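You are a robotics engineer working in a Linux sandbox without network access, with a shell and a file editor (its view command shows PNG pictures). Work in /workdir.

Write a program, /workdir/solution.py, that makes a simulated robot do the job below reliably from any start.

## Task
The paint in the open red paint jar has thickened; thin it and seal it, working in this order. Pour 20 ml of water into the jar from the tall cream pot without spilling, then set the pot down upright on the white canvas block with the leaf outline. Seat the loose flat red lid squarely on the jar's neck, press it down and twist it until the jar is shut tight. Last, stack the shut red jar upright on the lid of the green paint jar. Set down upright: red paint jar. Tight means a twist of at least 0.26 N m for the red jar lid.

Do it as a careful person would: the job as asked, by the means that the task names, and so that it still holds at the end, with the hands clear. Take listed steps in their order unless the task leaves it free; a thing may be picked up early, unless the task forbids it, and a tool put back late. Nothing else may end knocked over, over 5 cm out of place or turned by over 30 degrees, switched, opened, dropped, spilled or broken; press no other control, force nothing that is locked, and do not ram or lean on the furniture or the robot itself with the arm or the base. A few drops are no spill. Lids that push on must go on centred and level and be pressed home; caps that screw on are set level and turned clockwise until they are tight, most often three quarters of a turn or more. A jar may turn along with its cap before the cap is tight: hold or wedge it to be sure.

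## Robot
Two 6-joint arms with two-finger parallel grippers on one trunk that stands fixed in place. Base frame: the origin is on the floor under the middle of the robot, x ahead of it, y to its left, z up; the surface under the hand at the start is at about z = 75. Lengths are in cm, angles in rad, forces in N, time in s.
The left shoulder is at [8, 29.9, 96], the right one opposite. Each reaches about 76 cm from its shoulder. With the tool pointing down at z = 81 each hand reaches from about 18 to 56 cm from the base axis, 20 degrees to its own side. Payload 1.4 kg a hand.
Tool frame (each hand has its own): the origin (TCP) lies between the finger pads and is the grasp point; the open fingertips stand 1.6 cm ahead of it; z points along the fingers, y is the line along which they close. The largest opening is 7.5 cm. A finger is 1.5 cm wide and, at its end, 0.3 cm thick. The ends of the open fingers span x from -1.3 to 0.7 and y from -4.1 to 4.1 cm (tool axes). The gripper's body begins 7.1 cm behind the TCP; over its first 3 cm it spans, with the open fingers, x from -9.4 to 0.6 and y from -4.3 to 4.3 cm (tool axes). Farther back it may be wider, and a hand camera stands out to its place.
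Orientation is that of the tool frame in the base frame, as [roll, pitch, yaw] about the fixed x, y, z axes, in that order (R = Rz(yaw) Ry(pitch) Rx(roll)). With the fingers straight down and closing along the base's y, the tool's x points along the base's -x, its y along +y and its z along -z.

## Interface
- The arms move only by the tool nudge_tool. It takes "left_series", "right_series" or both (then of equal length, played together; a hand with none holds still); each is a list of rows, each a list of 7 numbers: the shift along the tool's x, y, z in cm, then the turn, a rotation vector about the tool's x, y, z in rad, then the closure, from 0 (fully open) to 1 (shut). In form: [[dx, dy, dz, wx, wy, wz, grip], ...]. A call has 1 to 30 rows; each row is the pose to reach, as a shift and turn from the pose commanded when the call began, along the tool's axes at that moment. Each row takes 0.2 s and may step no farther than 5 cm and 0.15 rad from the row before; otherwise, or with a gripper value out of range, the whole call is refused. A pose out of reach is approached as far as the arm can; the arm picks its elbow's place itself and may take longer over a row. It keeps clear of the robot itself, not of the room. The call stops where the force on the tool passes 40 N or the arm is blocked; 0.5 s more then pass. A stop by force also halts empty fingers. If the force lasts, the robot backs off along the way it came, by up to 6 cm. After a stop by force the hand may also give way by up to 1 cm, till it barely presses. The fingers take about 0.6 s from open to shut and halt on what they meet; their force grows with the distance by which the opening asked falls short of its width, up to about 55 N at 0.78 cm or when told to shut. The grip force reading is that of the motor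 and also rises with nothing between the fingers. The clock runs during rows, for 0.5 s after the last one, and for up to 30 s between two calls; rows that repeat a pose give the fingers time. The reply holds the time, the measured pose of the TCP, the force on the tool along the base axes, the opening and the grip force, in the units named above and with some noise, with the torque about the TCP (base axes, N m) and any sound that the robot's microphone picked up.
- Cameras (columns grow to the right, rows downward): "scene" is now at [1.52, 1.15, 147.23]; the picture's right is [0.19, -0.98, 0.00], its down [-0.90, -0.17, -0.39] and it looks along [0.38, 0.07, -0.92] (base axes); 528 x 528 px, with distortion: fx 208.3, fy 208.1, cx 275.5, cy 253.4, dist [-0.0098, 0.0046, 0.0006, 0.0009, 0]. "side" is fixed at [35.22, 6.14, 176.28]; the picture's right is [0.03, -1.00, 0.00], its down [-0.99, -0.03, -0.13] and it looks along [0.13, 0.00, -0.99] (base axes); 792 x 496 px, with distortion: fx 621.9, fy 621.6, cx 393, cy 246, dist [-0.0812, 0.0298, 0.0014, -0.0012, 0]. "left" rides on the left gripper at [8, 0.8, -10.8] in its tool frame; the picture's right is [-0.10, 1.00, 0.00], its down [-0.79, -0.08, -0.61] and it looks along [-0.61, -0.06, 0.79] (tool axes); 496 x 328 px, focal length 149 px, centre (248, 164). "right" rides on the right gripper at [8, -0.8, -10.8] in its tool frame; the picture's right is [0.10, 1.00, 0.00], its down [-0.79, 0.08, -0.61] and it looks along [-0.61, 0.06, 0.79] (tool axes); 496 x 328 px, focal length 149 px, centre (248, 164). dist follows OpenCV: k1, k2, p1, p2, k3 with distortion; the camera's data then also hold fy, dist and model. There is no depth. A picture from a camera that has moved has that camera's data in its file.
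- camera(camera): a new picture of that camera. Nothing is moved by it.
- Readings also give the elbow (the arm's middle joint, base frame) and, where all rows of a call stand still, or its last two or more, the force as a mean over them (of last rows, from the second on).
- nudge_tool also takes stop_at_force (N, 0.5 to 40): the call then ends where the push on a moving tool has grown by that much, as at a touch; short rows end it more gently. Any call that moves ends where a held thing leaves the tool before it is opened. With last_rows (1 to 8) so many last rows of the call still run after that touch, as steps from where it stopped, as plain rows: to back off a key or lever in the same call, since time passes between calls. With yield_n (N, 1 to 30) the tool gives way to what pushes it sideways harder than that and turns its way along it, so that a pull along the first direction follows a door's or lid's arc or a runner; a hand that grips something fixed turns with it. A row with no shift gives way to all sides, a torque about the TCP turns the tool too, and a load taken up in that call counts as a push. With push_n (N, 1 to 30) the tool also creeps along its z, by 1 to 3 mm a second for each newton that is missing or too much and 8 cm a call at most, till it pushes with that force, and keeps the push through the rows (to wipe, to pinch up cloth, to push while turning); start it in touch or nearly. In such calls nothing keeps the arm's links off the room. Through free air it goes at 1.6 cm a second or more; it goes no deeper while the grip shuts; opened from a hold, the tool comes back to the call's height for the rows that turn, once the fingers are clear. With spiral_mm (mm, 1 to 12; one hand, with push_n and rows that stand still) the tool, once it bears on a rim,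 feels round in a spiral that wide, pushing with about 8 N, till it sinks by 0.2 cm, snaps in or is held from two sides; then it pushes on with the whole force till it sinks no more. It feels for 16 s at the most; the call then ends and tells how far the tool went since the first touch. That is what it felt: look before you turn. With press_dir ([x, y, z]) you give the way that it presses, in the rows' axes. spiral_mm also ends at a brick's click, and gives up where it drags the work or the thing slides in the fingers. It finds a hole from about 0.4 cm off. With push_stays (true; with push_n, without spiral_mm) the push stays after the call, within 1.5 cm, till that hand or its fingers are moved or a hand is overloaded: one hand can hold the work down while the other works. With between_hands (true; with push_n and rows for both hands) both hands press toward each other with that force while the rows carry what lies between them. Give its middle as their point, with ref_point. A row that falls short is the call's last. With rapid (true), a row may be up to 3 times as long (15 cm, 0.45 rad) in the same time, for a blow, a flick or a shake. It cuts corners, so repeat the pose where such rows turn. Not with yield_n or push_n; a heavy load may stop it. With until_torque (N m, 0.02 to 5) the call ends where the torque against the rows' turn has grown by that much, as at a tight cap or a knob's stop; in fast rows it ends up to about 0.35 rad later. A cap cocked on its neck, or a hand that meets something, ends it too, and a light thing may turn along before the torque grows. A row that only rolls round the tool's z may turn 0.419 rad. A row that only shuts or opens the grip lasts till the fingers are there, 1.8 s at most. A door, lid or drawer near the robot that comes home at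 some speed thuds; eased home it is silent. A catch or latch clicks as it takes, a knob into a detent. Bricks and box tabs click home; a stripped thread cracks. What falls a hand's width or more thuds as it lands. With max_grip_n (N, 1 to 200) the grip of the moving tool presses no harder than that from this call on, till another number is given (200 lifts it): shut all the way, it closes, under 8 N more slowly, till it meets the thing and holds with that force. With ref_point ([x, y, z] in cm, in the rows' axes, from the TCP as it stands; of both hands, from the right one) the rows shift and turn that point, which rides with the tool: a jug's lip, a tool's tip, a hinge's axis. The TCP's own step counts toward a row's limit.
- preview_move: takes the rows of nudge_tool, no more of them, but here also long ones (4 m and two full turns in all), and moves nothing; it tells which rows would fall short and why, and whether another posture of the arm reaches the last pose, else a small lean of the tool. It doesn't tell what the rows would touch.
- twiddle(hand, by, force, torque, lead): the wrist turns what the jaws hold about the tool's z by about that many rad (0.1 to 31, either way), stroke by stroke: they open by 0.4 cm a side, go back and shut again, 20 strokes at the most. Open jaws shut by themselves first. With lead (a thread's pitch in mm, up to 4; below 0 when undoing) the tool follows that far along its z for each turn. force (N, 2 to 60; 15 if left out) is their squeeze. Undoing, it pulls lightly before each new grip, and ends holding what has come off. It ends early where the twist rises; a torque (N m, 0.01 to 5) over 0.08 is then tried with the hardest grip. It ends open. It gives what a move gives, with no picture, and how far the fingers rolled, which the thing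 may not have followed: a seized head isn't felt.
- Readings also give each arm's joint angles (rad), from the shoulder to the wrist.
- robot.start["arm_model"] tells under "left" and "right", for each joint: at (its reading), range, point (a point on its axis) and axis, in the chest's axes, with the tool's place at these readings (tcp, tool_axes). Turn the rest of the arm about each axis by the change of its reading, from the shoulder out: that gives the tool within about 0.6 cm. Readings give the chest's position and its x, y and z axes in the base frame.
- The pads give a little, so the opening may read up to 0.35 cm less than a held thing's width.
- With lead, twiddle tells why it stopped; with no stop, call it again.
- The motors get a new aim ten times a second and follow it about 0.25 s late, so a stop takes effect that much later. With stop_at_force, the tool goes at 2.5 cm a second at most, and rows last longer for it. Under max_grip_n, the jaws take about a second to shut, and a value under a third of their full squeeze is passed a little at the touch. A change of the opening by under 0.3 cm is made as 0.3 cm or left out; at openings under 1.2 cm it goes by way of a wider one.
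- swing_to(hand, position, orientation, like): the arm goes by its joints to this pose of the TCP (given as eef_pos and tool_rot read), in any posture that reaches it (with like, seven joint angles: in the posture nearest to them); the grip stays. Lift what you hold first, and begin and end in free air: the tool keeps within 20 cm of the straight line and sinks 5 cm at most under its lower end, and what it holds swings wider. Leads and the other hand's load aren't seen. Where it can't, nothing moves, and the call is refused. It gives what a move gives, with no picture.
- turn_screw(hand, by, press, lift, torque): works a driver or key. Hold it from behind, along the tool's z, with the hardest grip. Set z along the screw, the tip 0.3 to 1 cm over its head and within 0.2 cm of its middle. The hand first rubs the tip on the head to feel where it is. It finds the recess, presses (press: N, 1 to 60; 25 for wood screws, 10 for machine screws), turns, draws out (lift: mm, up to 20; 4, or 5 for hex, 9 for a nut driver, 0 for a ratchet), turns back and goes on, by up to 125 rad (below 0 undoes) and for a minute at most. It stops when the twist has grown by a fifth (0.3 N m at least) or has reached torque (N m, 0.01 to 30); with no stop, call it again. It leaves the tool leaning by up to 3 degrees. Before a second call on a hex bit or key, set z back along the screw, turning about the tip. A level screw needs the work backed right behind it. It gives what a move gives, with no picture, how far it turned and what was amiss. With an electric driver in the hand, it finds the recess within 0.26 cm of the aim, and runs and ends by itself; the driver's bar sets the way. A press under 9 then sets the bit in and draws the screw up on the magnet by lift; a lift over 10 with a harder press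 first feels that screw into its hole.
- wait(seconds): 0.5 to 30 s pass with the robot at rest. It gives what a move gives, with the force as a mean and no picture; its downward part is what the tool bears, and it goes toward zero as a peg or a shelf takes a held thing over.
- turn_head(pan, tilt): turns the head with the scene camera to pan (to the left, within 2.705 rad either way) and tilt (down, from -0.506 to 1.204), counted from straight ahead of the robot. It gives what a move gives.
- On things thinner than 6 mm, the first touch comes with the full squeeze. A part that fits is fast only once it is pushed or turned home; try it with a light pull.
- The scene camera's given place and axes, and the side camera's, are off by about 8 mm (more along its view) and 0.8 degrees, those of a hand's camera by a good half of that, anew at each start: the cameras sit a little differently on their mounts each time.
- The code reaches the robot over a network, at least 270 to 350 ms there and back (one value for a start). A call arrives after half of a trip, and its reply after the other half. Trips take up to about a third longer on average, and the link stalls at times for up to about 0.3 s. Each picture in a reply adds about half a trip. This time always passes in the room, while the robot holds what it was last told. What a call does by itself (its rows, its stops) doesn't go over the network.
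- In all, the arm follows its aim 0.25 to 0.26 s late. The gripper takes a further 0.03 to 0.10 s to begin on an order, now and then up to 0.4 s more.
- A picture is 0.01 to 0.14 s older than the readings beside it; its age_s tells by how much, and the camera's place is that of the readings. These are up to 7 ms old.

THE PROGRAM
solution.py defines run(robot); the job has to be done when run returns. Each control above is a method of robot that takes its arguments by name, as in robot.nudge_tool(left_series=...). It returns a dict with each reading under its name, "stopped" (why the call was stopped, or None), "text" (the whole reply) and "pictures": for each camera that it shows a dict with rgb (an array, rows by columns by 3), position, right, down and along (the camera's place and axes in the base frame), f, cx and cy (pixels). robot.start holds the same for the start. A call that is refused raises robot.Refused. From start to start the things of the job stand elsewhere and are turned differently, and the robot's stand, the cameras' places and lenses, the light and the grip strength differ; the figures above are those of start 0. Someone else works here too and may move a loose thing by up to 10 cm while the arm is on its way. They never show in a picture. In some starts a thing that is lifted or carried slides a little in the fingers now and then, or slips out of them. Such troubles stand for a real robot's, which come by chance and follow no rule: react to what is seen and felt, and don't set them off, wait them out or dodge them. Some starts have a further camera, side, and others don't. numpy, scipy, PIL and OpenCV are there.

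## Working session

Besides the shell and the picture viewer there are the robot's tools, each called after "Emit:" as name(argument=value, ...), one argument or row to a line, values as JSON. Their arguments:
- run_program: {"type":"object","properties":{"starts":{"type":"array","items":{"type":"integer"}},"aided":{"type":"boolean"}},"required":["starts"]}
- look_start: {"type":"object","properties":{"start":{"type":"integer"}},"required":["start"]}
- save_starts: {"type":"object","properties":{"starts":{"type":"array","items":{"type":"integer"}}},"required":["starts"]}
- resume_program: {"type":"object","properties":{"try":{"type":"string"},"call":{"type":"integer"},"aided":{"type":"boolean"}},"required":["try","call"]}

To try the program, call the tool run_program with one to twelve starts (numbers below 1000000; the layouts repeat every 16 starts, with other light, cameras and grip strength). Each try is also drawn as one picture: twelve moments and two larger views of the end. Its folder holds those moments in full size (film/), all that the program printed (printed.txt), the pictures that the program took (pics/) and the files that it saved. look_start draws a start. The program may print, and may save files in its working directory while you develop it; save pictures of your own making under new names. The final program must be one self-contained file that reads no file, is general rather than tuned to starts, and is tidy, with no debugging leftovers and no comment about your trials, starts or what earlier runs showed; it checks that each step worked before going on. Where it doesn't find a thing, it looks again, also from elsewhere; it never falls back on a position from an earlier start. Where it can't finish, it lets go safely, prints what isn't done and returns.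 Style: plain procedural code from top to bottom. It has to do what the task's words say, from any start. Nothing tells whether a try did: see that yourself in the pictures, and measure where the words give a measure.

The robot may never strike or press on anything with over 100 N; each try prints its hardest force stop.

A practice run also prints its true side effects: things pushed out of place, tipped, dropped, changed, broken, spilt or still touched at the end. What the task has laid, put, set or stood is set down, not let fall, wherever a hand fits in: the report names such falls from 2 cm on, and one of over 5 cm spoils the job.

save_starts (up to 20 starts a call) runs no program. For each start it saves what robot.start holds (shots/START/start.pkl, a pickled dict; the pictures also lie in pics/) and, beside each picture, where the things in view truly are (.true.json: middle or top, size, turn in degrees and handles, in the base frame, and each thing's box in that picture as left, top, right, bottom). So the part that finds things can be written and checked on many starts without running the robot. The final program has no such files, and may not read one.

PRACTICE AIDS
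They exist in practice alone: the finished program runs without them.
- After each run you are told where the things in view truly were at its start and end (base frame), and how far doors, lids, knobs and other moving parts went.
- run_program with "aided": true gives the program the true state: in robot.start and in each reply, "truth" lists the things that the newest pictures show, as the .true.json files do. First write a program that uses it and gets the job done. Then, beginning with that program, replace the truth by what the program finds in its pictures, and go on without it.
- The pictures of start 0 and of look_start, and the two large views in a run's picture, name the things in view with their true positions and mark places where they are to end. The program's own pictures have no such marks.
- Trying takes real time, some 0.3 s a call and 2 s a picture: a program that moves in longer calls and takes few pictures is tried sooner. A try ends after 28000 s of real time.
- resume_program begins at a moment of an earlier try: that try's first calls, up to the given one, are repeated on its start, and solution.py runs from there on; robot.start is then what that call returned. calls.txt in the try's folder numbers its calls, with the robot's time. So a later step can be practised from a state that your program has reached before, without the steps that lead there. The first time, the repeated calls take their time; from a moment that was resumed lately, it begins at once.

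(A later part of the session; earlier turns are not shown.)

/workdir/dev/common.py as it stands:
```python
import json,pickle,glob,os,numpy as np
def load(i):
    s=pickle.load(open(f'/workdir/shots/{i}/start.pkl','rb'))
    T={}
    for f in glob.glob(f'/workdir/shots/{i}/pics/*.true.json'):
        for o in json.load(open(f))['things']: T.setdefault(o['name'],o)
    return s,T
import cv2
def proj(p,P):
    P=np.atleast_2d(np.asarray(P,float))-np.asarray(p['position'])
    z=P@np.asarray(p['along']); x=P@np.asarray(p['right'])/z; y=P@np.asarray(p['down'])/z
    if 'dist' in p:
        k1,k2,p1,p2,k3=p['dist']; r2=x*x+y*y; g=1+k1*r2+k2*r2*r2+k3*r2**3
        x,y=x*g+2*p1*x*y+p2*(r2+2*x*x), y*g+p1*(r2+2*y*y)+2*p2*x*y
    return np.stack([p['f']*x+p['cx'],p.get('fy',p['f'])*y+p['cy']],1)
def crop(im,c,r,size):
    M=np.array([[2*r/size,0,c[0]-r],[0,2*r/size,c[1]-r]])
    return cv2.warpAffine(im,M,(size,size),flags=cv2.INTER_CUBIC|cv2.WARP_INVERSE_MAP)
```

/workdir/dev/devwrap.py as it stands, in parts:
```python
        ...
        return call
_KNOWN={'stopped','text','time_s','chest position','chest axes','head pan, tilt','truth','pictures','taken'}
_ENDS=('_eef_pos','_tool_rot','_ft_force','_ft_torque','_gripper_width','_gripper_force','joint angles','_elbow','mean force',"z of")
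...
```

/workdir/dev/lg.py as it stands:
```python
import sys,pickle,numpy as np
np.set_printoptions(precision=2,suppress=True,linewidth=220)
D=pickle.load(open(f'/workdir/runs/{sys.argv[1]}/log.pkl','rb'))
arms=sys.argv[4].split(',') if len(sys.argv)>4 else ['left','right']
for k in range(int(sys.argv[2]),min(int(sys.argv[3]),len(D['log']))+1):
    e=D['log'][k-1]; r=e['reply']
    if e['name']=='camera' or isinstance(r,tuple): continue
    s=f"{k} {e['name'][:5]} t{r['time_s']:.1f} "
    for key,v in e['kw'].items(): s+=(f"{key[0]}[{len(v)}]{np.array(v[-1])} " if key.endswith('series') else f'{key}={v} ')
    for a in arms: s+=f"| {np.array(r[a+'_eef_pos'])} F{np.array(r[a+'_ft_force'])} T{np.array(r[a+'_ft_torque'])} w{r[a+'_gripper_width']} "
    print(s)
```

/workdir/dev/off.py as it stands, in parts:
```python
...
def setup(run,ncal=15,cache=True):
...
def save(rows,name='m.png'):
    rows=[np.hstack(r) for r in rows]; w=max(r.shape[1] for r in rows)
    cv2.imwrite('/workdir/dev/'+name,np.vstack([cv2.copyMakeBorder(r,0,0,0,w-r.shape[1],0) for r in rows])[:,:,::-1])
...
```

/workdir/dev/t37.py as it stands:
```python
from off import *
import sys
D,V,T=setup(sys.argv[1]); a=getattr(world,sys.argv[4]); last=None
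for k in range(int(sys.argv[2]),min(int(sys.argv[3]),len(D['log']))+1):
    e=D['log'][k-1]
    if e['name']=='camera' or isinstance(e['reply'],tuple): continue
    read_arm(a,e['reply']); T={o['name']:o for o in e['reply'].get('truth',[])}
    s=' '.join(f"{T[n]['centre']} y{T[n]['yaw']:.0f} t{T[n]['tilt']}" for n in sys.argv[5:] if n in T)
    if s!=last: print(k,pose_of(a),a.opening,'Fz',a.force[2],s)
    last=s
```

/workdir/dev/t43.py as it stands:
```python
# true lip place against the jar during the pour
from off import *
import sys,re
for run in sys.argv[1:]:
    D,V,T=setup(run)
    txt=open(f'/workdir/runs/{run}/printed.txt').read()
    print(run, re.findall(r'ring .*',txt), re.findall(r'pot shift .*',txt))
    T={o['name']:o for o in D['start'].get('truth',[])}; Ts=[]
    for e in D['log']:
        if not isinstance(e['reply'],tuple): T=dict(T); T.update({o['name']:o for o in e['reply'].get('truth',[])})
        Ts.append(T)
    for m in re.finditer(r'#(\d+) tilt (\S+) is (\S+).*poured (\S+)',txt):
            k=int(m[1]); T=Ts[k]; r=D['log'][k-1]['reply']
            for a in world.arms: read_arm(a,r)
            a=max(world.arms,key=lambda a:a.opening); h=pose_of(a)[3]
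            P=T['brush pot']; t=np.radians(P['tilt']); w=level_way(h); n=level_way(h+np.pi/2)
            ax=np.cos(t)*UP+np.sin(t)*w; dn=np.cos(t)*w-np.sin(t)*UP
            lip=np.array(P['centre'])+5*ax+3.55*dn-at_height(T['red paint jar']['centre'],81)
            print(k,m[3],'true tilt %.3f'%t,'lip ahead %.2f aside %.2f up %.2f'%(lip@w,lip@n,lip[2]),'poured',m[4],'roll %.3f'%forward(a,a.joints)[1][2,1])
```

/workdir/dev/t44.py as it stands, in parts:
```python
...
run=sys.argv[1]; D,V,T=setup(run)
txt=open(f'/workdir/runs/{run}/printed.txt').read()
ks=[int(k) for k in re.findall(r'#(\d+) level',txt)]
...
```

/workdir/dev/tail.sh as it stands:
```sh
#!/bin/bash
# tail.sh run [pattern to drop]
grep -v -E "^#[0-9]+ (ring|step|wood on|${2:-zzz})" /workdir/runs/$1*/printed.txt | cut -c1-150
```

Emit:
run_program(
  starts=[97,102,104,105,106,108],
  aided=true,
)

```text
start 97: the program ran to its end; ended at 710 s after 404 calls; force stops 0; side effects: none; picture: runs/040_start97/film.png
truly, at the start (base frame, cm): brush pot middle [30.3, -20.0, 80.0], turned -130.0 degrees; red paint jar middle [41.3, -1.4, 78.0], turned 88.0 degrees; leaf canvas block middle [18.9, -45.2, 75.8], turned -122.0 degrees; green paint jar middle [37.4, -27.5, 78.0], turned -90.0 degrees; green jar lid middle [37.4, -27.5, 80.6], turned -90.0 degrees; yellow jar lid middle [43.6, -35.4, 80.6], turned -81.0 degrees; yellow paint jar middle [43.6, -35.4, 78.0], turned -81.0 degrees; red jar lid middle [28.2, -7.0, 75.7], turned 135.0 degrees; juice cup middle [37.2, -59.9, 79.9], turned 135.0 degrees
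truly, at the end (base frame, cm): brush pot middle [18.3, -48.6, 81.6], turned 106.0 degrees; red paint jar middle [37.2, -27.7, 84.3], turned -178.0 degrees; leaf canvas block middle [18.9, -45.2, 75.8], turned -122.0 degrees; green paint jar middle [37.4, -27.5, 78.0], turned -90.0 degrees; red jar lid middle [37.2, -27.7, 87.0], turned 64.0 degrees; green jar lid middle [37.4, -27.5, 80.6], turned -90.0 degrees; juice cup middle [37.2, -59.9, 79.9], turned 135.0 degrees; yellow jar lid middle [43.6, -35.4, 80.6], turned -81.0 degrees; yellow paint jar middle [43.6, -35.4, 78.0], turned -81.0 degrees; green bottle cap middle [37.2, -73.4, 103.3], turned 113.0 degrees; water bottle middle [37.2, -73.4, 89.4], turned 113.0 degrees
truly, parts that move: bottle side tripod leg turns from 0 (shut) to 72 (open) degrees: -0 at the start, -0 to -0 on the way, -0 at the end; camera swivel turns from -90 (shut) to 90 (open) degrees: -0 at the start, -0 to -0 on the way, -0 at the end; camera head turns from -30 (shut) to 30 (open) degrees: -0 at the start, -0 to -0 on the way, -0 at the end; front tripod leg turns from 0 (shut) to 72 (open) degrees: -0 at the start, -0 to -0 on the way, -0 at the end
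d 19.0
#106 (7.1/1.9) #106 level 2.57 poured 19.5
#106 poured 19 ml
#110 set down pot: [-0.21  0.04  0.02 -6.28  0.  ]
#117 sight pot [43.76 -9.94 75.  ] moved [-0.24  0.06  0.  ] score 0.97
#119 wood on pot 0.00
#134 wood on leaf canvas 0.00
#136 set down pot: [-0.08  0.03  0.11 -0.    0.  ]
#142 sight pot [ 17.71 -48.51  76.6 ] moved [ 0.2  -0.14  0.  ] score 0.79
#142 pot on canvas at [3.02 1.54 1.6 ]
#146 sight red lid [27.45 -6.51 75.  ] moved [-0.34  0.14  0.  ] score 0.96
#148 wood on red lid 0.00
#160 sight red jar [40.69 -0.84 75.  ] moved [ 0.02 -0.02  0.  ] score 0.83
#160 lid in hand [ 0.25 -0.    2.14] [-0.01  0.02  2.14] 0.86
#167 touch [-0.02  0.2  -0.16]
#171 touch [-0.01  0.2   0.02]
#177 touch [-0.05  0.02  0.01]
#183 touch [-0.16 -0.08  0.01]
#187 touch [ 0.07 -0.02  0.04]
#192 touch [-0.2 -0.1  0. ]
#197 touch [0.1  0.25 0.01]
#201 touch [-0.07  0.11  0.03]
#207 touch [ 0.14  0.07 -0.01]
#213 touch [-0.04 -0.03  0.04]
#219 touch [ 0.02  0.06 -0.  ]
#224 sight red jar [40.75 -0.88 75.  ] moved [ 0.06 -0.04  0.  ] score 0.90
#224 lid in hand [-0.01  0.02  2.14] [0.01 0.03 2.14] 0.88
#229 touch [-0.01  0.07 -0.18]
#233 touch [ 0.03 -0.05 -0.01]
#239 touch [-0.05  0.   -0.01]
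#245 touch [-0.01 -0.12  0.04]
#249 touch [0.14 0.06 0.01]
#255 touch [ 0.05 -0.09 -0.02]
#261 touch [-0.12  0.16  0.05]
#266 touch [ 0.   -0.02  0.01]
#272 touch [-0.03  0.07 -0.01]
#278 touch [-0.05 -0.05 -0.01]
#283 touch [-0.07  0.02  0.05]
#288 sight red jar [40.57 -1.02 75.  ] moved [-0.18 -0.14  0.  ] score 0.75
#288 lid in hand [0.01 0.03 2.14] [0.01 0.03 2.14] 0.82
#295 touch [-0.07  0.04 -0.17]
#301 touch [-0.09  0.09  0.01]
#307 touch [-0.13  0.11  0.01]
#313 touch [-0.1  -0.07  0.  ]
#318 touch [-0.06 -0.06 -0.01]
#324 touch [-0.11  0.06 -0.01]
#330 touch [-0.21 -0.12 -0.71]
#333 twisted: [-0.12 -0.04 -0.23  0.01 -0.  ] T [-0.01  0.02  0.06] F [3.2 2.7 6. ]
#334 meeting [ 43.48 -13.27  84.  ] [ 43.48 -13.27  85.7   -1.05   0.1 ]
#363 turned 1.40 twist 0.09
#375 turned 0.28 twist 0.32
#377 turned 0.34 twist 0.37
#379 turned 0.40 twist 0.42
#381 turned 0.46 twist 0.49
#383 turned 0.52 twist 0.51
#385 turned 0.58 twist 0.58
#387 turned 0.64 twist 0.96
#389 the lid is tight: 0.96 N m read
#394 sight green jar [ 36.81 -27.35  75.  ] moved [-0.34 -0.1   0.  ] score 0.98
#397 set down red jar: [-0.01 -0.08 -0.1   0.    0.01]
#403 sight red jar [ 36.65 -27.33  81.3 ] moved [-0.16  0.02  0.  ] score 0.95
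#403 stacked off by [-0.16  0.02  6.3 ]
#404 done
#404 cpu 20

start 102: the program ran to its end; ended at 567 s after 278 calls; force stops 0; side effects: none; picture: runs/040_start102/film.png
truly, at the start (base frame, cm): brush pot middle [41.8, 7.5, 80.0], turned -167.0 degrees; red paint jar middle [49.6, 34.4, 78.0], turned 130.0 degrees; leaf canvas block middle [46.1, -13.1, 75.8], turned 37.0 degrees; green paint jar middle [58.0, 12.2, 78.0], turned -45.0 degrees; red jar lid middle [37.0, 20.2, 75.7], turned -180.0 degrees; juice cup middle [68.6, -21.0, 79.9], turned 180.0 degrees; water bottle middle [78.2, -30.6, 89.4], turned 158.0 degrees; green jar lid middle [58.0, 12.2, 80.6], turned -45.0 degrees; green bottle cap middle [78.2, -30.6, 103.3], turned 158.0 degrees; bottle side tripod leg middle [77.2, -48.8, 76.3], turned to -0.0 degrees (shut 0.0, open 72.0)
truly, at the end (base frame, cm): brush pot middle [46.0, -13.3, 81.6], turned 150.0 degrees; red paint jar middle [58.4, 12.2, 84.3], turned 149.0 degrees; leaf canvas block middle [46.1, -13.1, 75.8], turned 37.0 degrees; green paint jar middle [58.0, 12.2, 78.0], turned -45.0 degrees; sponge middle [58.0, 57.0, 76.6]
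truly, parts that move: bottle side tripod leg turns from 0 (shut) to 72 (open) degrees: -0 at the start, -0 to -0 on the way, -0 at the end; ink pad lid turns from 0 (shut) to 175 (open) degrees: 175 at the start, 175 to 175 on the way, 175 at the end
r [49.17 34.89 75.  ] moved [0.5  0.56 0.  ] score 0.51
#58 plan right p0.55 [34  2 75] False h 2.27 sw 0.8 side 1.57 bare -3.04
#62 sight red jar [49.11 35.07 75.  ] moved [-0.06  0.18  0.  ] score 0.53
#76 set down red jar: [-0.07 -0.02  0.12  0.   -0.  ]
#82 sight red jar [34.16  2.08 75.  ] moved [0.16 0.08 0.  ] score 0.54
#82 plan right p0.55 [34.16  2.08 75.  ] True h 2.27 sw 0.8 side 1.77 bare 2.28
#86 sight red jar [34.04  2.14 75.  ] moved [-0.12  0.06  0.  ] score 0.51
#90 sight pot [41.93  7.79 75.  ] moved [0.18 0.08 0.  ] score 0.70
#92 wood on pot 0.00
#107 ring 0.08 -0.10 0.32 0.61
#110 (4.8/2.0) #110 level 1.76 poured 0.0
#110 pot shift [-0.05 -0.    0.2 ] score 0.52
#115 tilt 1.230 is 1.224 #116 (4.8/1.8) #116 level 1.73 poured -0.4
#118 tilt 1.270 is 1.271 #119 (4.4/1.9) #119 level 1.73 poured -0.2
#121 tilt 1.310 is 1.311 #122 (4.8/2.3) #122 level 1.74 poured 0.0
#124 tilt 1.350 is 1.347 #125 (3.7/1.6) #125 level 2.15 poured 9.8
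#127 tilt 1.382 is 1.385 #128 (6.3/1.4) #128 level 2.36 poured 15.0
#130 tilt 1.397 is 1.399 #131 (6.4/1.4) #131 level 2.47 poured 17.5
#133 tilt 1.404 is 1.404 #134 (7.3/1.1) #134 level 2.60 poured 20.8
#136 (5.9/1.0) #136 level 2.61 poured 20.8
#136 poured 21 ml
#141 wood on leaf canvas 0.00
#143 set down pot: [-0.45 -0.26 -0.39 -0.    0.01]
#149 sight pot [ 46.31 -13.31  76.6 ] moved [-0.18 -0.44  0.  ] score 0.87
#149 pot on canvas at [0.41 0.24 1.6 ]
#154 sight red lid [36.75 20.41 75.  ] moved [-0.14 -0.06  0.  ] score 0.84
#156 wood on red lid 0.00
#168 sight red jar [33.98  1.96 75.  ] moved [-0.06 -0.18  0.  ] score 0.78
#168 lid in hand [-0.12  0.    2.  ] [0.02 0.05 2.01] 0.70
#175 touch [ 0.04  0.07 -0.04]
#181 touch [-0.11  0.24 -0.69]
#184 twisted: [-0.5  -0.1  -0.09  0.   -0.01] T [0.01 0.07 0.11] F [ 0.3 -1.3  6.9]
#185 meeting [45.85 11.33 84.  ] [45.85 11.33 85.7   0.7   0.1 ]
#217 turned 1.40 twist 0.04
#231 turned 0.56 twist 0.23
#233 turned 0.70 twist 0.40
#235 turned 0.76 twist 0.43
#237 turned 0.82 twist 0.45
#239 turned 0.88 twist 0.47
#241 turned 0.94 twist 0.65
#243 the lid is tight: 0.65 N m read
#250 set down red jar: [-0.01  0.07 -0.05  0.   -0.01]
#257 sight red jar [46.02 12.1  75.  ] moved [0.02 0.1  0.  ] score 0.90
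#265 sight green jar [58.21 12.75 75.  ] moved [0.06 0.12 0.  ] score 0.70
#271 set down red jar: [ 0.03  0.11 -0.08 -0.   -0.  ]
#277 sight red jar [58.17 12.69 81.3 ] moved [-0.04 -0.06  0.  ] score 0.90
#277 stacked off by [-0.04 -0.06  6.3 ]
#278 done
#278 cpu 19

start 104: the program ran to its end; ended at 622 s after 303 calls; force stops 0; side effects: none; picture: runs/040_start104/film.png
truly, at the start (base frame, cm): brush pot middle [31.6, -4.1, 80.0], turned -95.0 degrees; red paint jar middle [41.2, 10.4, 78.0], turned 177.0 degrees; leaf canvas block middle [41.0, -23.9, 75.8], turned -162.0 degrees; green paint jar middle [54.2, 7.0, 78.0], turned -45.0 degrees; red jar lid middle [33.2, 15.0, 75.7], turned -180.0 degrees; green jar lid middle [54.2, 7.0, 80.6], turned -45.0 degrees; yellow jar lid middle [64.2, 5.8, 80.6], turned -36.0 degrees; yellow paint jar middle [64.2, 5.8, 78.0], turned -36.0 degrees
truly, at the end (base frame, cm): brush pot middle [40.5, -23.8, 81.6], turned -156.0 degrees; red paint jar middle [54.4, 7.0, 84.3], turned -152.0 degrees; leaf canvas block middle [41.0, -23.9, 75.8], turned -162.0 degrees; green paint jar middle [54.2, 7.0, 78.0], turned -45.0 degrees
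00 marks 18 round 0.00
#57 sight red jar [40.97 10.14 75.  ] moved [-0.36  0.14  0.  ] score 0.58
#57 plan right p0.7 [38  4 75] False h 2.44 sw 0.4 side 1.74 bare -0.96
#61 sight red jar [41.09 10.14 75.  ] moved [ 0.12 -0.    0.  ] score 0.42
#77 set down red jar: [-0.19  0.23 -0.08 -0.   -0.01]
#83 sight red jar [37.76  4.1  75.  ] moved [-0.24  0.1   0.  ] score 0.58
#83 plan right p0.7 [37.76  4.1  75.  ] True h 2.44 sw 0.4 side 1.49 bare 0.92
#87 sight red jar [37.74  4.34 75.  ] moved [-0.02  0.24  0.  ] score 0.56
#91 sight pot [31.53 -4.05 75.  ] moved [0.04 0.28 0.  ] score 0.68
#93 wood on pot 0.00
#106 ring -0.16 -0.34 0.43 0.77
#109 (5.3/1.8) #109 level 1.79 poured 0.0
#109 pot shift [-0.35 -0.    0.15] score 0.47
#116 tilt 1.230 is 1.224 #117 (4.8/1.7) #117 level 1.79 poured 0.0
#119 tilt 1.270 is 1.270 #120 (4.6/1.5) #120 level 1.78 poured -0.2
#122 tilt 1.310 is 1.308 #123 (4.0/2.0) #123 level 1.88 poured 2.2
#125 tilt 1.350 is 1.346 #126 (4.5/1.5) #126 level 2.18 poured 9.5
#128 tilt 1.383 is 1.387 #129 (4.0/1.6) #129 level 2.66 poured 20.9
#131 (8.2/3.1) #131 level 2.67 poured 21.3
#131 poured 21 ml
#135 wood on leaf canvas 0.00
#137 set down pot: [-0.28 -0.04 -0.18  0.    0.01]
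#143 sight pot [ 39.97 -24.22  76.6 ] moved [-0.24  0.16  0.  ] score 0.89
#143 pot on canvas at [ 0.18 -0.22  1.6 ]
#148 sight red lid [33.08 14.81 75.  ] moved [-0.34 -0.1   0.  ] score 0.84
#150 wood on red lid 0.00
#162 sight red jar [37.62  4.08 75.  ] moved [-0.12 -0.26  0.  ] score 0.32
#162 lid in hand [-0.29 -0.    1.79] [-0.14 -0.05  1.79] 0.69
#169 touch [ 0.27 -0.01 -0.06]
#175 touch [ 0.33 -0.2  -0.07]
#181 touch [-0.02  0.16 -0.71]
#184 twisted: [ 0.16 -0.7   0.02  0.   -0.02] T [0.03 0.02 0.1 ] F [-1.4  0.2  6.2]
#185 meeting [43.57 13.39 84.  ] [43.57 13.39 85.7   0.7   0.1 ]
#218 turned 1.40 twist 0.07
#248 turned 1.40 twist 0.18
#256 turned 0.14 twist 0.29
#258 turned 0.20 twist 0.33
#260 turned 0.26 twist 0.40
#262 turned 0.32 twist 0.44
#264 turned 0.38 twist 0.48
#266 turned 0.44 twist 0.48
#268 turned 0.50 twist 0.72
#270 the lid is tight: 0.72 N m read
#275 set down red jar: [-0.02  0.12  0.02 -0.   -0.  ]
#283 sight red jar [44.28 12.64 75.  ] moved [0.28 0.64 0.  ] score 0.70
#292 sight green jar [54.63  6.65 75.  ] moved [0.9  0.12 0.  ] score 0.70
#296 set down red jar: [-0.12  0.15 -0.16  0.    0.  ]
#302 sight red jar [54.61  6.91 81.3 ] moved [-0.02  0.26  0.  ] score 0.75
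#302 stacked off by [-0.02  0.26  6.3 ]
#303 done
#303 cpu 19

start 105: the program ran to its end; ended at 661 s after 336 calls; force stops 0; side effects: none; picture: runs/040_start105/film.png
truly, at the start (base frame, cm): brush pot middle [33.3, -2.4, 80.0], turned 160.0 degrees; red paint jar middle [51.6, 23.0, 78.0], turned -49.0 degrees; leaf canvas block middle [37.5, -29.0, 75.8], turned -156.0 degrees; green paint jar middle [54.3, 2.0, 78.0], turned -45.0 degrees; red jar lid middle [33.3, 10.0, 75.7], turned 180.0 degrees; green jar lid middle [54.3, 2.0, 80.6], turned -45.0 degrees; yellow jar lid middle [64.3, 0.8, 80.6], turned -36.0 degrees; yellow paint jar middle [64.3, 0.8, 78.0], turned -36.0 degrees
truly, at the end (base frame, cm): brush pot middle [38.9, -28.7, 81.6], turned 121.0 degrees; red paint jar middle [54.1, 1.6, 84.3], turned -49.0 degrees; leaf canvas block middle [37.5, -29.0, 75.8], turned -156.0 degrees; green paint jar middle [54.3, 2.0, 78.0], turned -45.0 degrees
truly, parts that move: bottle side tripod leg turns from 0 (shut) to 72 (open) degrees: -0 at the start, -0 to -0 on the way, -0 at the end
jar [41.88  2.18 75.  ] moved [-0.12  0.18  0.  ] score 0.62
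#87 plan right p0.55 [42  2 75] False h 2.09 sw 0.4 side 2.79 bare -2.49
#92 sight red jar [41.9   2.68 75.  ] moved [0.02 0.5  0.  ] score 0.41
#110 set down red jar: [-0.12  0.06  0.85  0.   -0.  ]
#116 sight red jar [41.96  2.14 75.  ] moved [-0.04  0.14  0.  ] score 0.43
#116 plan right p0.55 [41.96  2.14 75.  ] True h 2.09 sw 0.4 side 2.59 bare 2.36
#119 sight red jar [41.84  2.34 75.  ] moved [-0.12  0.2   0.  ] score 0.44
#123 sight pot [32.93 -3.63 75.  ] moved [0.16 0.1  0.  ] score 0.63
#125 wood on pot 0.01
#135 ring 0.44 -0.30 0.38 0.65
#138 (4.0/2.1) #138 level 1.78 poured 0.0
#138 pot shift [-0.3 -0.   0.6] score 0.41
#141 tilt 1.230 is 1.230 #142 (4.2/1.6) #142 level 1.75 poured -0.4
#144 tilt 1.270 is 1.269 #145 (3.9/1.5) #145 level 1.71 poured -0.9
#147 tilt 1.310 is 1.314 #148 (4.5/1.4) #148 level 1.72 poured -0.5
#150 tilt 1.350 is 1.350 #151 (2.7/2.3) #151 level 1.77 poured 0.5
#153 tilt 1.390 is 1.390 #154 (6.7/1.3) #154 level 2.24 poured 11.8
#156 tilt 1.416 is 1.417 #157 (6.3/1.6) #157 level 2.57 poured 19.8
#159 (7.3/3.3) #159 level 2.60 poured 20.6
#159 poured 21 ml
#166 wood on leaf canvas 0.00
#170 set down pot: [ 0.69 -0.13  0.8   0.01 -0.03]
#176 sight pot [ 37.11 -30.59  76.6 ] moved [1.42 0.1  0.  ] score 0.89
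#176 pot on canvas at [-1.37  0.39  1.6 ]
#182 sight red lid [33.32  8.55 75.  ] moved [-0.08 -0.16  0.  ] score 0.92
#184 wood on red lid 0.00
#198 sight red jar [41.64  1.78 75.  ] moved [-0.2  -0.56  0.  ] score 0.44
#198 lid in hand [ 0.02 -0.    1.9 ] [0.2 0.  1.9] 0.79
#205 touch [ 0.2   0.01 -0.04]
#210 touch [-0.25  0.2  -0.67]
#213 twisted: [ 0.41  0.24 -0.07  0.01  0.01] T [-0.06  0.07  0.03] F [ 5.  -4.3  6.9]
#214 meeting [44.46 17.09 84.  ] [44.46 17.09 85.7   0.52  0.1 ]
#248 turned 1.40 twist 0.04
#268 turned 0.98 twist 0.22
#270 turned 1.12 twist 0.40
#272 turned 1.18 twist 0.34
#274 turned 1.24 twist 0.42
#276 turned 1.30 twist 0.48
#278 turned 1.36 twist 0.47
#280 turned 1.42 twist 0.58
#291 turned 0.14 twist 0.78
#293 the lid is tight: 0.78 N m read
#300 set down red jar: [-0.03 -0.04 -0.02 -0.    0.01]
#309 sight red jar [46.32 16.78 75.  ] moved [0.32 0.78 0.  ] score 0.73
#324 sight green jar [54.43 -0.37 75.  ] moved [ 1.04 -0.06  0.  ] score 0.63
#329 set down red jar: [-0.27 -0.27 -0.45  0.    0.01]
#335 sight red jar [54.55 -0.51 81.3 ] moved [ 0.12 -0.14  0.  ] score 0.67
#335 stacked off by [ 0.12 -0.14  6.3 ]
#336 done
#336 cpu 22

start 106: the program ran to its end; ended at 721 s after 366 calls; force stops 1, the hardest at 40 N; side effects: none; picture: runs/040_start106/film.png
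truly, at the start (base frame, cm): brush pot middle [40.4, -3.0, 80.0], turned 60.0 degrees; red paint jar middle [43.6, 17.9, 78.0], turned 1.0 degrees; leaf canvas block middle [37.9, -21.8, 75.8], turned -123.0 degrees; green paint jar middle [61.1, 2.0, 78.0], turned -45.0 degrees; red jar lid middle [40.1, 10.0, 75.7], turned -180.0 degrees; green jar lid middle [61.1, 2.0, 80.6], turned -45.0 degrees
truly, at the end (base frame, cm): brush pot middle [37.4, -22.7, 81.6], turned 19.0 degrees; red paint jar middle [61.3, 1.8, 84.3], turned -84.0 degrees; leaf canvas block middle [37.9, -21.8, 75.8], turned -123.0 degrees; green paint jar middle [61.1, 2.0, 78.0], turned -45.0 degrees; sponge middle [53.0, 57.0, 76.6]
truly, parts that move: bottle side tripod leg turns from 0 (shut) to 72 (open) degrees: -0 at the start, -0 to -0 on the way, -0 at the end
t 40 N
#323   [323] stops so far : 1, the hardest at 40 N
#324   [324] stops so far : 1, the hardest at 40 N
#325   [325] stops so far : 1, the hardest at 40 N
#326   [326] stops so far : 1, the hardest at 40 N
#326 set down red jar: [-0.15  0.01 -0.06 -0.01 -0.01]
#327   [327] stops so far : 1, the hardest at 40 N
#328   [328] stops so far : 1, the hardest at 40 N
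#329   [329] stops so far : 1, the hardest at 40 N
#330   [330] stops so far : 1, the hardest at 40 N
#331   [331] stops so far : 1, the hardest at 40 N
#332   [332] stops so far : 1, the hardest at 40 N
#333   [333] stops so far : 1, the hardest at 40 N
#334 sight red jar [45.84 12.1  75.  ] moved [-0.16  0.1   0.  ] score 0.82
#335   [335] stops so far : 1, the hardest at 40 N
#336   [336] stops so far : 1, the hardest at 40 N
#337   [337] stops so far : 1, the hardest at 40 N
#338   [338] stops so far : 1, the hardest at 40 N
#339   [339] stops so far : 1, the hardest at 40 N
#340   [340] stops so far : 1, the hardest at 40 N
#341   [341] stops so far : 1, the hardest at 40 N
#342   [342] stops so far : 1, the hardest at 40 N
#343   [343] stops so far : 1, the hardest at 40 N
#344   [344] stops so far : 1, the hardest at 40 N
#345   [345] stops so far : 1, the hardest at 40 N
#346   [346] stops so far : 1, the hardest at 40 N
#347   [347] stops so far : 1, the hardest at 40 N
#348   [348] stops so far : 1, the hardest at 40 N
#349   [349] stops so far : 1, the hardest at 40 N
#350 sight green jar [61.78  1.78 75.  ] moved [-0.14 -0.22  0.  ] score 0.72
#351   [351] stops so far : 1, the hardest at 40 N
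#352   [352] stops so far : 1, the hardest at 40 N
#353   [353] stops so far : 1, the hardest at 40 N
#354   [354] stops so far : 1, the hardest at 40 N
#355   [355] stops so far : 1, the hardest at 40 N
#356   [356] stops so far : 1, the hardest at 40 N
#357   [357] stops so far : 1, the hardest at 40 N
#358   [358] stops so far : 1, the hardest at 40 N
#359   [359] stops so far : 1, the hardest at 40 N
#359 set down red jar: [ 0.02 -0.21 -0.13  0.    0.  ]
#360   [360] stops so far : 1, the hardest at 40 N
#361   [361] stops so far : 1, the hardest at 40 N
#362   [362] stops so far : 1, the hardest at 40 N
#363   [363] stops so far : 1, the hardest at 40 N
#364   [364] stops so far : 1, the hardest at 40 N
#365 sight red jar [61.62  1.68 81.3 ] moved [-0.16 -0.1   0.  ] score 0.81
#365 stacked off by [-0.16 -0.1   6.3 ]
#366   [366] stops so far : 1, the hardest at 40 N
#366 done
#366 cpu 25

start 108: the program ran to its end; ended at 586 s after 284 calls; force stops 0; side effects: none; picture: runs/040_start108/film.png
truly, at the start (base frame, cm): brush pot middle [31.9, -29.8, 80.0], turned 38.0 degrees; red paint jar middle [46.6, -4.5, 78.0], turned 93.0 degrees; leaf canvas block middle [20.4, -44.3, 75.8], turned -178.0 degrees; green paint jar middle [42.8, -32.2, 78.0], turned -90.0 degrees; green jar lid middle [42.8, -32.2, 80.6], turned -90.0 degrees; yellow jar lid middle [49.0, -40.1, 80.6], turned -81.0 degrees; red jar lid middle [33.6, -11.7, 75.7], turned 135.0 degrees; yellow paint jar middle [49.0, -40.1, 78.0], turned -81.0 degrees; juice cup middle [30.2, -59.9, 79.9], turned 135.0 degrees; green bottle cap middle [30.2, -73.4, 103.3], turned 113.0 degrees; water bottle middle [30.2, -73.4, 89.4], turned 113.0 degrees
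truly, at the end (base frame, cm): brush pot middle [23.2, -45.2, 81.6], turned -111.0 degrees; red paint jar middle [42.9, -32.0, 84.3], turned -92.0 degrees; leaf canvas block middle [20.4, -44.4, 75.8], turned -178.0 degrees; green paint jar middle [42.8, -32.2, 78.0], turned -90.0 degrees; red jar lid middle [42.9, -32.0, 87.0], turned -85.0 degrees; juice cup middle [30.2, -59.9, 79.9], turned 135.0 degrees; green jar lid middle [42.8, -32.2, 80.6], turned -90.0 degrees; green bottle cap middle [30.2, -73.4, 103.3], turned 113.0 degrees; yellow jar lid middle [49.0, -40.1, 80.6], turned -81.0 degrees; water bottle middle [30.2, -73.4, 89.4], turned 113.0 degrees; yellow paint jar middle [49.0, -40.1, 78.0], turned -81.0 degrees
truly, parts that move: bottle side tripod leg turns from 0 (shut) to 72 (open) degrees: -0 at the start, -0 to -0 on the way, -0 at the end; camera swivel turns from -90 (shut) to 90 (open) degrees: -0 at the start, -0 to -0 on the way, -0 at the end; camera head turns from -30 (shut) to 30 (open) degrees: -0 at the start, -0 to -0 on the way, -0 at the end
75.  ] moved [ 0.18 -0.14  0.  ] score 0.46
#56 plan right p0.7 [40 -4 75] False h 2.27 sw 0.4 side 2.97 bare -2.55
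#61 sight red jar [47.28 -5.24 75.  ] moved [ 0.1 -0.1  0. ] score 0.63
#74 set down red jar: [-0.1   0.29 -0.1   0.    0.01]
#80 sight red jar [39.78 -3.98 75.  ] moved [-0.22  0.02  0.  ] score 0.56
#80 plan right p0.7 [39.78 -3.98 75.  ] True h 2.27 sw 0.4 side 1.77 bare 2.22
#84 sight red jar [39.74 -3.84 75.  ] moved [-0.04  0.14  0.  ] score 0.50
#88 sight pot [ 32.21 -30.61  75.  ] moved [-0.16 -0.34  0.  ] score 0.91
#90 wood on pot 0.00
#101 ring -0.04 -0.30 0.61 0.93
#104 (3.8/1.4) #104 level 1.78 poured 0.0
#104 pot shift [ 0.75 -0.    0.45] score 0.36
#108 tilt 1.230 is 1.225 #109 (3.8/1.2) #109 level 1.77 poured -0.0
#111 tilt 1.270 is 1.272 #112 (3.5/0.8) #112 level 1.78 poured 0.1
#114 tilt 1.310 is 1.310 #115 (2.6/1.4) #115 level 1.91 poured 3.1
#117 tilt 1.350 is 1.348 #118 (7.7/1.3) #118 level 2.38 poured 14.4
#120 tilt 1.367 is 1.372 #121 (7.8/1.4) #121 level 2.51 poured 17.6
#123 tilt 1.373 is 1.376 #124 (7.1/1.3) #124 level 2.58 poured 19.3
#126 (5.3/1.3) #126 level 2.64 poured 20.6
#126 poured 21 ml
#132 wood on leaf canvas 0.00
#136 set down pot: [ 0.05 -0.32  0.67  0.01 -0.03]
#142 sight pot [ 23.18 -46.08  76.6 ] moved [0.16 0.3  0.  ] score 0.90
#142 pot on canvas at [-3.17  1.01  1.6 ]
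#146 sight red lid [ 34.06 -12.27  75.  ] moved [-0.38 -0.    0.  ] score 0.83
#148 wood on red lid 0.00
#159 sight red jar [39.92 -3.98 75.  ] moved [ 0.18 -0.14  0.  ] score 0.74
#159 lid in hand [-0.07  0.    1.89] [-0.07  0.06  1.89] 0.75
#166 touch [-0.03  0.1   0.04]
#171 touch [-0.08 -0.05  0.04]
#177 touch [-0.    0.09  0.03]
#183 touch [-0.05 -0.06  0.01]
#189 touch [0.07 0.05 0.03]
#194 touch [-0.02 -0.03  0.01]
#200 touch [-0.36 -0.12 -0.69]
#203 twisted: [ 0.1   0.02 -0.21  0.01 -0.  ] T [-0.14 -0.06  0.09] F [2.8 3.7 7. ]
#204 meeting [ 42.66 -13.15  84.  ] [ 42.66 -13.15  85.7   -0.87   0.1 ]
#233 turned 1.40 twist 0.08
#252 turned 0.98 twist 0.29
#254 turned 1.04 twist 0.33
#256 turned 1.10 twist 0.38
#258 turned 1.16 twist 0.41
#260 turned 1.22 twist 0.48
#262 turned 1.28 twist 0.47
#264 turned 1.34 twist 0.62
#266 the lid is tight: 0.62 N m read
#273 sight green jar [ 43.11 -33.31  75.  ] moved [-0.32 -0.46  0.  ] score 0.95
#277 set down red jar: [-0.06  0.16 -0.05  0.   -0.01]
#283 sight red jar [ 43.07 -33.09  81.3 ] moved [-0.04  0.22  0.  ] score 0.87
#283 stacked off by [-0.04  0.22  6.3 ]
#284 done
#284 cpu 18
```

```bash
cd /workdir/dev; sed -i "s/^_KNOWN={'stopped',/_KNOWN={'stopped','stops so far',/" devwrap.py; ./tail.sh 040_start106 " *\[[0-9]+\] stops so" | grep -v "stops so far" | grep -v -E "tilt|touch" | head -70; ./tail.sh 040_start105 | head -22
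```

```text
#48 calibration: 105 pairs of pictures agree within 0.53 px
#53 sight leaf canvas [ 38.39 -21.91  75.  ] moved [ 0.06 -0.24  0.  ] score 1.00
#53 canvas wood 0.00 blank 1.00 marks 1322 round 0.22
#57 sight red jar [43.97 18.   75.  ] moved [-0.36 -0.    0.  ] score 0.50
#57 plan right p0.55 [34  4 75] False h 2.27 sw 0.4 side 1.57 bare 1.57
#61 sight red jar [44.03 18.02 75.  ] moved [0.06 0.02 0.  ] score 0.51
#75 set down red jar: [0.09 0.15 0.07 0.01 0.  ]
#81 sight red jar [33.96  4.04 75.  ] moved [-0.04  0.04  0.  ] score 0.50
#81 plan right p0.7 [33.96  4.04 75.  ] True h 2.44 sw 0.4 side 1.94 bare 2.30
#85 sight red jar [34.    4.22 75.  ] moved [0.04 0.18 0.  ] score 0.54
#89 sight pot [41.04 -3.   75.  ] moved [ 0.06 -0.02  0.  ] score 0.84
#100   [100] STOPPED stopped in row 16 (left hand): the force on the tool passed its limit at 40 N (the readings are from after the stop); the command
#100   [100] stopped in row 16 (left hand) : the force on the tool passed its limit at 40 N (the readings are from after the stop); the commanded pose
#100 the left arm stopped in row 16 (left hand): the force on the tool passed its limit at 40 N (the readings are from after the stop); the commanded 
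#111 set down pot: [ 0.35  0.32  1.59 -6.28 -0.02]
#121 sight leaf canvas [ 38.41 -21.94  75.  ] moved [0.08 0.06 0.  ] score 1.00
#121 canvas wood 0.00 blank 1.00 marks 1350 round 0.22
#125 sight red jar [33.95  4.06 75.  ] moved [-0.38  0.06  0.  ] score 0.55
#125 plan right p0.7 [33.95  4.06 75.  ] True h 2.44 sw 0.4 side 1.94 bare 2.30
#129 sight red jar [33.95  4.24 75.  ] moved [0.   0.18 0.  ] score 0.56
#133 sight pot [41.35 -2.79 75.  ] moved [ 0.08 -0.02  0.  ] score 0.83
#154 (4.5/1.2) #154 level 1.84 poured 0.0
#154 pot shift [0.85 0.   0.75] score 0.46
#179 (3.5/0.9) #179 level 2.70 poured 20.7
#179 poured 21 ml
#190 set down pot: [ 0.15 -0.19  0.75 -0.01 -0.01]
#196 sight pot [ 37.93 -22.7   76.6 ] moved [-0.48 -0.76  0.  ] score 0.85
#196 pot on canvas at [0.9  0.01 1.6 ]
#201 sight red lid [40.6   9.98 75.  ] moved [-0.22 -0.08  0.  ] score 0.83
#213 sight red jar [33.91  4.08 75.  ] moved [-0.04 -0.16  0.  ] score 0.46
#213 lid in hand [0.27 0.   1.86] [ 0.27 -0.07  1.86] 0.75
#239 twisted: [-0.21  0.13 -0.03 -0.   -0.01] T [0.11 0.13 0.04] F [ 4.7 -4.7  6.7]
#240 meeting [45.86 13.16 84.  ] [45.86 13.16 85.7   0.7   0.1 ]
#280 turned 1.40 twist 0.08
#303 turned 1.12 twist 0.25
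#305 turned 1.26 twist 0.39
#307 turned 1.32 twist 0.43
#309 turned 1.38 twist 0.47
#311 turned 1.44 twist 0.49
#318 turned 0.14 twist 0.80
#320 the lid is tight: 0.80 N m read
#326 set down red jar: [-0.15  0.01 -0.06 -0.01 -0.01]
#334 sight red jar [45.84 12.1  75.  ] moved [-0.16  0.1   0.  ] score 0.82
#350 sight green jar [61.78  1.78 75.  ] moved [-0.14 -0.22  0.  ] score 0.72
#359 set down red jar: [ 0.02 -0.21 -0.13  0.    0.  ]
#365 sight red jar [61.62  1.68 81.3 ] moved [-0.16 -0.1   0.  ] score 0.81
#365 stacked off by [-0.16 -0.1   6.3 ]
#366 done
#366 cpu 25
#48 calibration: 105 pairs of pictures agree within 0.52 px
#54 sight leaf canvas [ 35.69 -30.69  75.  ] moved [ 0.02 -0.02  0.  ] score 0.99
#54 canvas wood 0.00 blank 1.00 marks 19 round 0.00
#58 sight red jar [52.25 20.5  75.  ] moved [-0.08 -0.5   0.  ] score 0.62
#58 plan right p0.55 [42  2 75] False h 2.09 sw 0.4 side 2.79 bare -0.14
#62 sight red jar [52.23 20.6  75.  ] moved [-0.02  0.1   0.  ] score 0.60
#81 set down red jar: [-0.07  0.22  0.01  0.01  0.  ]
#87 sight red jar [41.88  2.18 75.  ] moved [-0.12  0.18  0.  ] score 0.62
#87 plan right p0.55 [42  2 75] False h 2.09 sw 0.4 side 2.79 bare -2.49
#92 sight red jar [41.9   2.68 75.  ] moved [0.02 0.5  0.  ] score 0.41
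#110 set down red jar: [-0.12  0.06  0.85  0.   -0.  ]
#116 sight red jar [41.96  2.14 75.  ] moved [-0.04  0.14  0.  ] score 0.43
#116 plan right p0.55 [41.96  2.14 75.  ] True h 2.09 sw 0.4 side 2.59 bare 2.36
#119 sight red jar [41.84  2.34 75.  ] moved [-0.12  0.2   0.  ] score 0.44
#123 sight pot [32.93 -3.63 75.  ] moved [0.16 0.1  0.  ] score 0.63
#138 (4.0/2.1) #138 level 1.78 poured 0.0
#138 pot shift [-0.3 -0.   0.6] score 0.41
#141 tilt 1.230 is 1.230 #142 (4.2/1.6) #142 level 1.75 poured -0.4
#144 tilt 1.270 is 1.269 #145 (3.9/1.5) #145 level 1.71 poured -0.9
#147 tilt 1.310 is 1.314 #148 (4.5/1.4) #148 level 1.72 poured -0.5
#150 tilt 1.350 is 1.350 #151 (2.7/2.3) #151 level 1.77 poured 0.5
#153 tilt 1.390 is 1.390 #154 (6.7/1.3) #154 level 2.24 poured 11.8
```

```bash
cd /workdir/dev; python3 t37.py 040_start106 92 114 right 'brush pot' 'red paint jar'; python3 lg.py 040_start106 98 103 left | cut -c1-250; python3 - <<'E'
import pickle
D=pickle.load(open('/workdir/runs/040_start106/log.pkl','rb'))
print(D['log'][99]['reply']['text'][:1500])
E
python3 t43.py 040_start106 040_start105 040_start108 040_start97 040_start102 040_start104 | cut -c1-130
```

```text
calibration: 105 pairs of pictures agree within 0.53 px
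92 [41.1  -6.86 82.77 -4.71  0.7 ] 7.49 Fz 1.1 [40.4, -3.0, 80.0] y60 t0 [33.5, 4.1, 78.0] y11 t0
93 [41.13 -2.86 80.49  1.57  0.7 ] 7.49 Fz 2.1 [40.4, -3.0, 80.0] y59 t0 [33.5, 4.1, 78.0] y11 t0
97 [41.25 -2.79 82.35 -4.71  0.69] 6.98 Fz 0.1 [40.6, -3.1, 80.1] y61 t1 [33.5, 4.1, 78.0] y11 t0
98 [37.91 -3.23 82.29 -4.24  0.71] 6.98 Fz 0.6 [37.5, -3.5, 80.1] y88 t2 [33.5, 4.1, 78.0] y11 t0
100 [37.95 -3.26 82.27 -4.25  0.71] 6.98 Fz 0.0 [37.4, -3.5, 80.1] y88 t2 [33.5, 4.1, 78.0] y11 t0
103 [40.85 -2.9  82.3  -4.69  0.69] 6.98 Fz -0.3 [40.0, -3.0, 80.1] y63 t2 [33.5, 4.1, 78.0] y11 t0
104 [41.18 -2.92 82.23 -4.71  0.69] 6.98 Fz 2.2 [40.4, -3.0, 80.1] y62 t1 [33.5, 4.1, 78.0] y11 t0
105 [41.2  -2.92 82.19 -4.71  0.69] 6.98 Fz 4.1 [40.4, -2.9, 80.1] y61 t1 [33.5, 4.1, 78.0] y11 t0
107 [41.17 -2.93 82.17 -4.71  0.69] 6.95 Fz 4.5 [40.4, -3.0, 80.1] y62 t1 [33.5, 4.1, 78.0] y11 t0
108 [41.22 -2.9  82.12 -4.71  0.68] 6.95 Fz 10.5 [40.4, -2.9, 80.0] y61 t1 [33.5, 4.1, 78.0] y11 t0
109 [41.42 -2.74 82.08 -4.71  0.68] 6.95 Fz 7.6 [40.7, -2.8, 80.0] y61 t0 [33.5, 4.1, 78.0] y11 t0
111 [41.39 -2.73 82.05 -4.71  0.68] 6.95 Fz 6.0 [40.7, -2.8, 80.0] y62 t0 [33.5, 4.1, 78.0] y11 t0
98 nudge t205.7 r[13][ 0.71  4.05  0.1  -0.39 -0.   -0.27  0.15] | [21.41 43.35 98.09] F[1.5 1.  1.4] T[ 0.05  0.   -0.01] w7.45 
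99 nudge t207.3 l[1][0. 0. 0. 0. 0. 0. 1.] | [21.39 43.3  98.07] F[2.1 2.  1.6] T[0.02 0.02 0.  ] w0.0 
100 nudge t211.7 l[16][ 10.05 -27.02  20.57   0.58  -0.38   1.01   1.  ] | [36.38 19.93 76.26] F[ 0.4 -0.4  0.1] T[ 0.05 -0.02  0.  ] w0.0 
101 nudge t214.7 l[11][ 0.39 -0.2  -8.22  0.    0.    0.    1.  ] | [31.45 22.33 82.15] F[ 3.4 -1.5 -2.9] T[ 0.02 -0.08  0.  ] w0.0 
102 nudge t218.1 l[13][  1.97  14.65 -24.25  -0.6    0.37  -1.01   1.  ] | [21.77 43.62 97.88] F[ 0.6  0.6 -2.4] T[ 0.   -0.1   0.02] w0.0 
103 nudge t221.6 r[13][ 0.84 -3.44 -1.2   0.38  0.    0.27  0.15] | [21.77 43.64 97.89] F[ 1.3 -1.5 -2.3] T[ 0.05 -0.02  0.02] w0.0 
time_s: 211.7
left_eef_pos: [36.38, 19.93, 76.26]
left_tool_rot: [-3.123, 0.746, 2.7]
left_ft_force: [0.4, -0.4, 0.1]
left_ft_torque: [0.05, -0.02, 0.0]
left_gripper_width: 0.0
left_gripper_force: 0.1
left_joint angles: [0.267, 0.347, 0.0, 2.704, -0.644, 1.433, -0.131]
left_elbow: [16.61, 27.1, 120.79]
right_eef_pos: [37.42, -3.35, 82.33]
right_tool_rot: [3.117, 0.86, -1.124]
right_ft_force: [0.4, -0.1, 0.0]
right_ft_torque: [0.02, -0.11, 0.03]
right_gripper_width: 6.98
right_gripper_force: 52.6
right_joint angles: [0.464, 0.679, 0.0, 1.658, 0.822, 0.71, -1.571]
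right_elbow: [22.6, -21.69, 116.61]
left joints allow a turn about the tool's z of: [1.92, -2.269]
chest position: [-0.01, 0.0, 96.0]
chest axes: [[1.0, 0.0, 0.0], [0.0, 1.0, 0.0], [0.0, 0.0, 1.0]]
head pan, tilt: [0.0, 0.998]
stops so far: 1, the hardest at 40 N
stopped in row 16 (left hand): the force on the tool passed its limit at 40 N (the readings are from after the stop); the commanded pose is now the measured one
040_start106 ['ring 0.14 -0.36 0.41 0.71'] ['pot shift [0.85 0.   0.75] score 0.46']
161 1.226 true tilt 1.222 lip ahead -0.17 aside 0.22 up 2.07 poured 0.1 roll 0.005
164 1.282 true tilt 1.274 lip ahead -0.41 aside 0.20 up 1.27 poured -0.0 roll 0.011
167 1.322 true tilt 1.309 lip ahead -0.33 aside 0.24 up 1.77 poured -0.0 roll 0.007
170 1.366 true tilt 1.361 lip ahead -0.46 aside 0.19 up 0.97 poured 3.0 roll 0.017
173 1.403 true tilt 1.396 lip ahead -0.40 aside 0.19 up 1.37 poured 14.4 roll 0.010
176 1.424 true tilt 1.414 lip ahead -0.47 aside -0.05 up 1.58 poured 19.7 roll -0.005
calibration: 105 pairs of pictures agree within 0.52 px
040_start105 ['ring 0.44 -0.30 0.38 0.65'] ['pot shift [-0.3 -0.   0.6] score 0.41']
141 1.230 true tilt 1.152 lip ahead 0.55 aside -0.67 up 1.79 poured -0.4 roll -0.001
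144 1.269 true tilt 1.187 lip ahead 0.42 aside -0.62 up 1.48 poured -0.9 roll 0.005
147 1.314 true tilt 1.239 lip ahead 0.64 aside -0.66 up 1.17 poured -0.5 roll 0.004
150 1.350 true tilt 1.274 lip ahead 0.50 aside -0.63 up 1.27 poured 0.5 roll 0.001
153 1.390 true tilt 1.309 lip ahead 0.59 aside -0.70 up 0.97 poured 11.8 roll 0.003
156 1.417 true tilt 1.344 lip ahead 0.35 aside -0.65 up 0.97 poured 19.8 roll 0.001
calibration: 105 pairs of pictures agree within 0.45 px
040_start108 ['ring -0.04 -0.30 0.61 0.93'] ['pot shift [ 0.75 -0.    0.45] score 0.36']
108 1.225 true tilt 1.239 lip ahead -0.12 aside -0.31 up 1.87 poured -0.0 roll -0.004
111 1.272 true tilt 1.274 lip ahead -0.21 aside -0.02 up 1.87 poured 0.1 roll 0.004
114 1.310 true tilt 1.309 lip ahead -0.19 aside -0.25 up 1.77 poured 3.1 roll 0.005
117 1.348 true tilt 1.361 lip ahead -0.17 aside -0.21 up 1.57 poured 14.4 roll -0.001
120 1.372 true tilt 1.379 lip ahead -0.24 aside 0.05 up 1.47 poured 17.6 roll 0.015
123 1.376 true tilt 1.379 lip ahead -0.15 aside -0.17 up 1.37 poured 19.3 roll -0.002
calibration: 100 pairs of pictures agree within 0.55 px
040_start97 ['ring 0.32 0.04 0.31 0.61'] ['pot shift [-0.45 -0.   -0.15] score 0.31']
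88 1.223 true tilt 1.222 lip ahead 0.66 aside -0.05 up 1.67 poured 0.2 roll 0.003
91 1.271 true tilt 1.274 lip ahead 0.63 aside 0.03 up 0.97 poured 4.5 roll 0.005
94 1.315 true tilt 1.274 lip ahead 0.77 aside 0.05 up 1.17 poured 8.3 roll 0.010
97 1.344 true tilt 1.309 lip ahead 0.72 aside -0.10 up 1.37 poured 14.5 roll -0.005
100 1.370 true tilt 1.326 lip ahead 0.65 aside 0.21 up 0.97 poured 17.0 roll 0.002
103 1.371 true tilt 1.326 lip ahead 0.73 aside 0.13 up 1.07 poured 19.0 roll 0.010
calibration: 105 pairs of pictures agree within 0.46 px
040_start102 ['ring 0.08 -0.10 0.32 0.61'] ['pot shift [-0.05 -0.    0.2 ] score 0.52']
115 1.224 true tilt 1.222 lip ahead 0.89 aside -0.22 up 1.67 poured -0.4 roll -0.012
118 1.271 true tilt 1.257 lip ahead 0.68 aside -0.09 up 1.47 poured -0.2 roll 0.002
121 1.311 true tilt 1.309 lip ahead 0.78 aside -0.02 up 1.17 poured 0.0 roll -0.001
124 1.347 true tilt 1.344 lip ahead 0.78 aside -0.05 up 1.07 poured 9.8 roll 0.003
127 1.385 true tilt 1.379 lip ahead 0.76 aside -0.00 up 0.97 poured 15.0 roll 0.002
130 1.399 true tilt 1.396 lip ahead 0.78 aside 0.08 up 0.87 poured 17.5 roll 0.005
133 1.404 true tilt 1.396 lip ahead 0.79 aside -0.07 up 0.87 poured 20.8 roll 0.000
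calibration: 105 pairs of pictures agree within 0.49 px
040_start104 ['ring -0.16 -0.34 0.43 0.77'] ['pot shift [-0.35 -0.    0.15] score 0.47']
116 1.224 true tilt 1.222 lip ahead 0.79 aside -0.11 up 1.87 poured 0.0 roll 0.002
119 1.270 true tilt 1.274 lip ahead 0.75 aside -0.31 up 1.57 poured -0.2 roll -0.005
122 1.308 true tilt 1.309 lip ahead 0.69 aside -0.20 up 1.47 poured 2.2 roll 0.002
125 1.346 true tilt 1.344 lip ahead 0.68 aside -0.26 up 1.47 poured 9.5 roll 0.001
128 1.387 true tilt 1.379 lip ahead 0.73 aside -0.29 up 1.47 poured 20.9 roll -0.008
```

```bash
cd /workdir/dev
cat > t49.py <<'E'
from off import *
import sys,re
ims=[]
for run in sys.argv[1:]:
    D,V,T=setup(run)
    txt=open(f'/workdir/runs/{run}/printed.txt').read()
    k=int(re.findall(r'#(\d+) wood on leaf',txt)[0]); v=[v for v in V if v.call==k][0]
    ims.append(v.rgb[::-1,::-1].copy()); cv2.putText(ims[-1],run,(2,20),0,.6,(0,0,255),2)
while len(ims)%3: ims.append(ims[0]*0)
save([ims[i:i+3] for i in range(0,len(ims),3)])
E
python3 t49.py 038_start96 038_start98 038_start99 038_start100 040_start97 040_start102 040_start105 040_start106 040_start108
```

```text
(no output)
```

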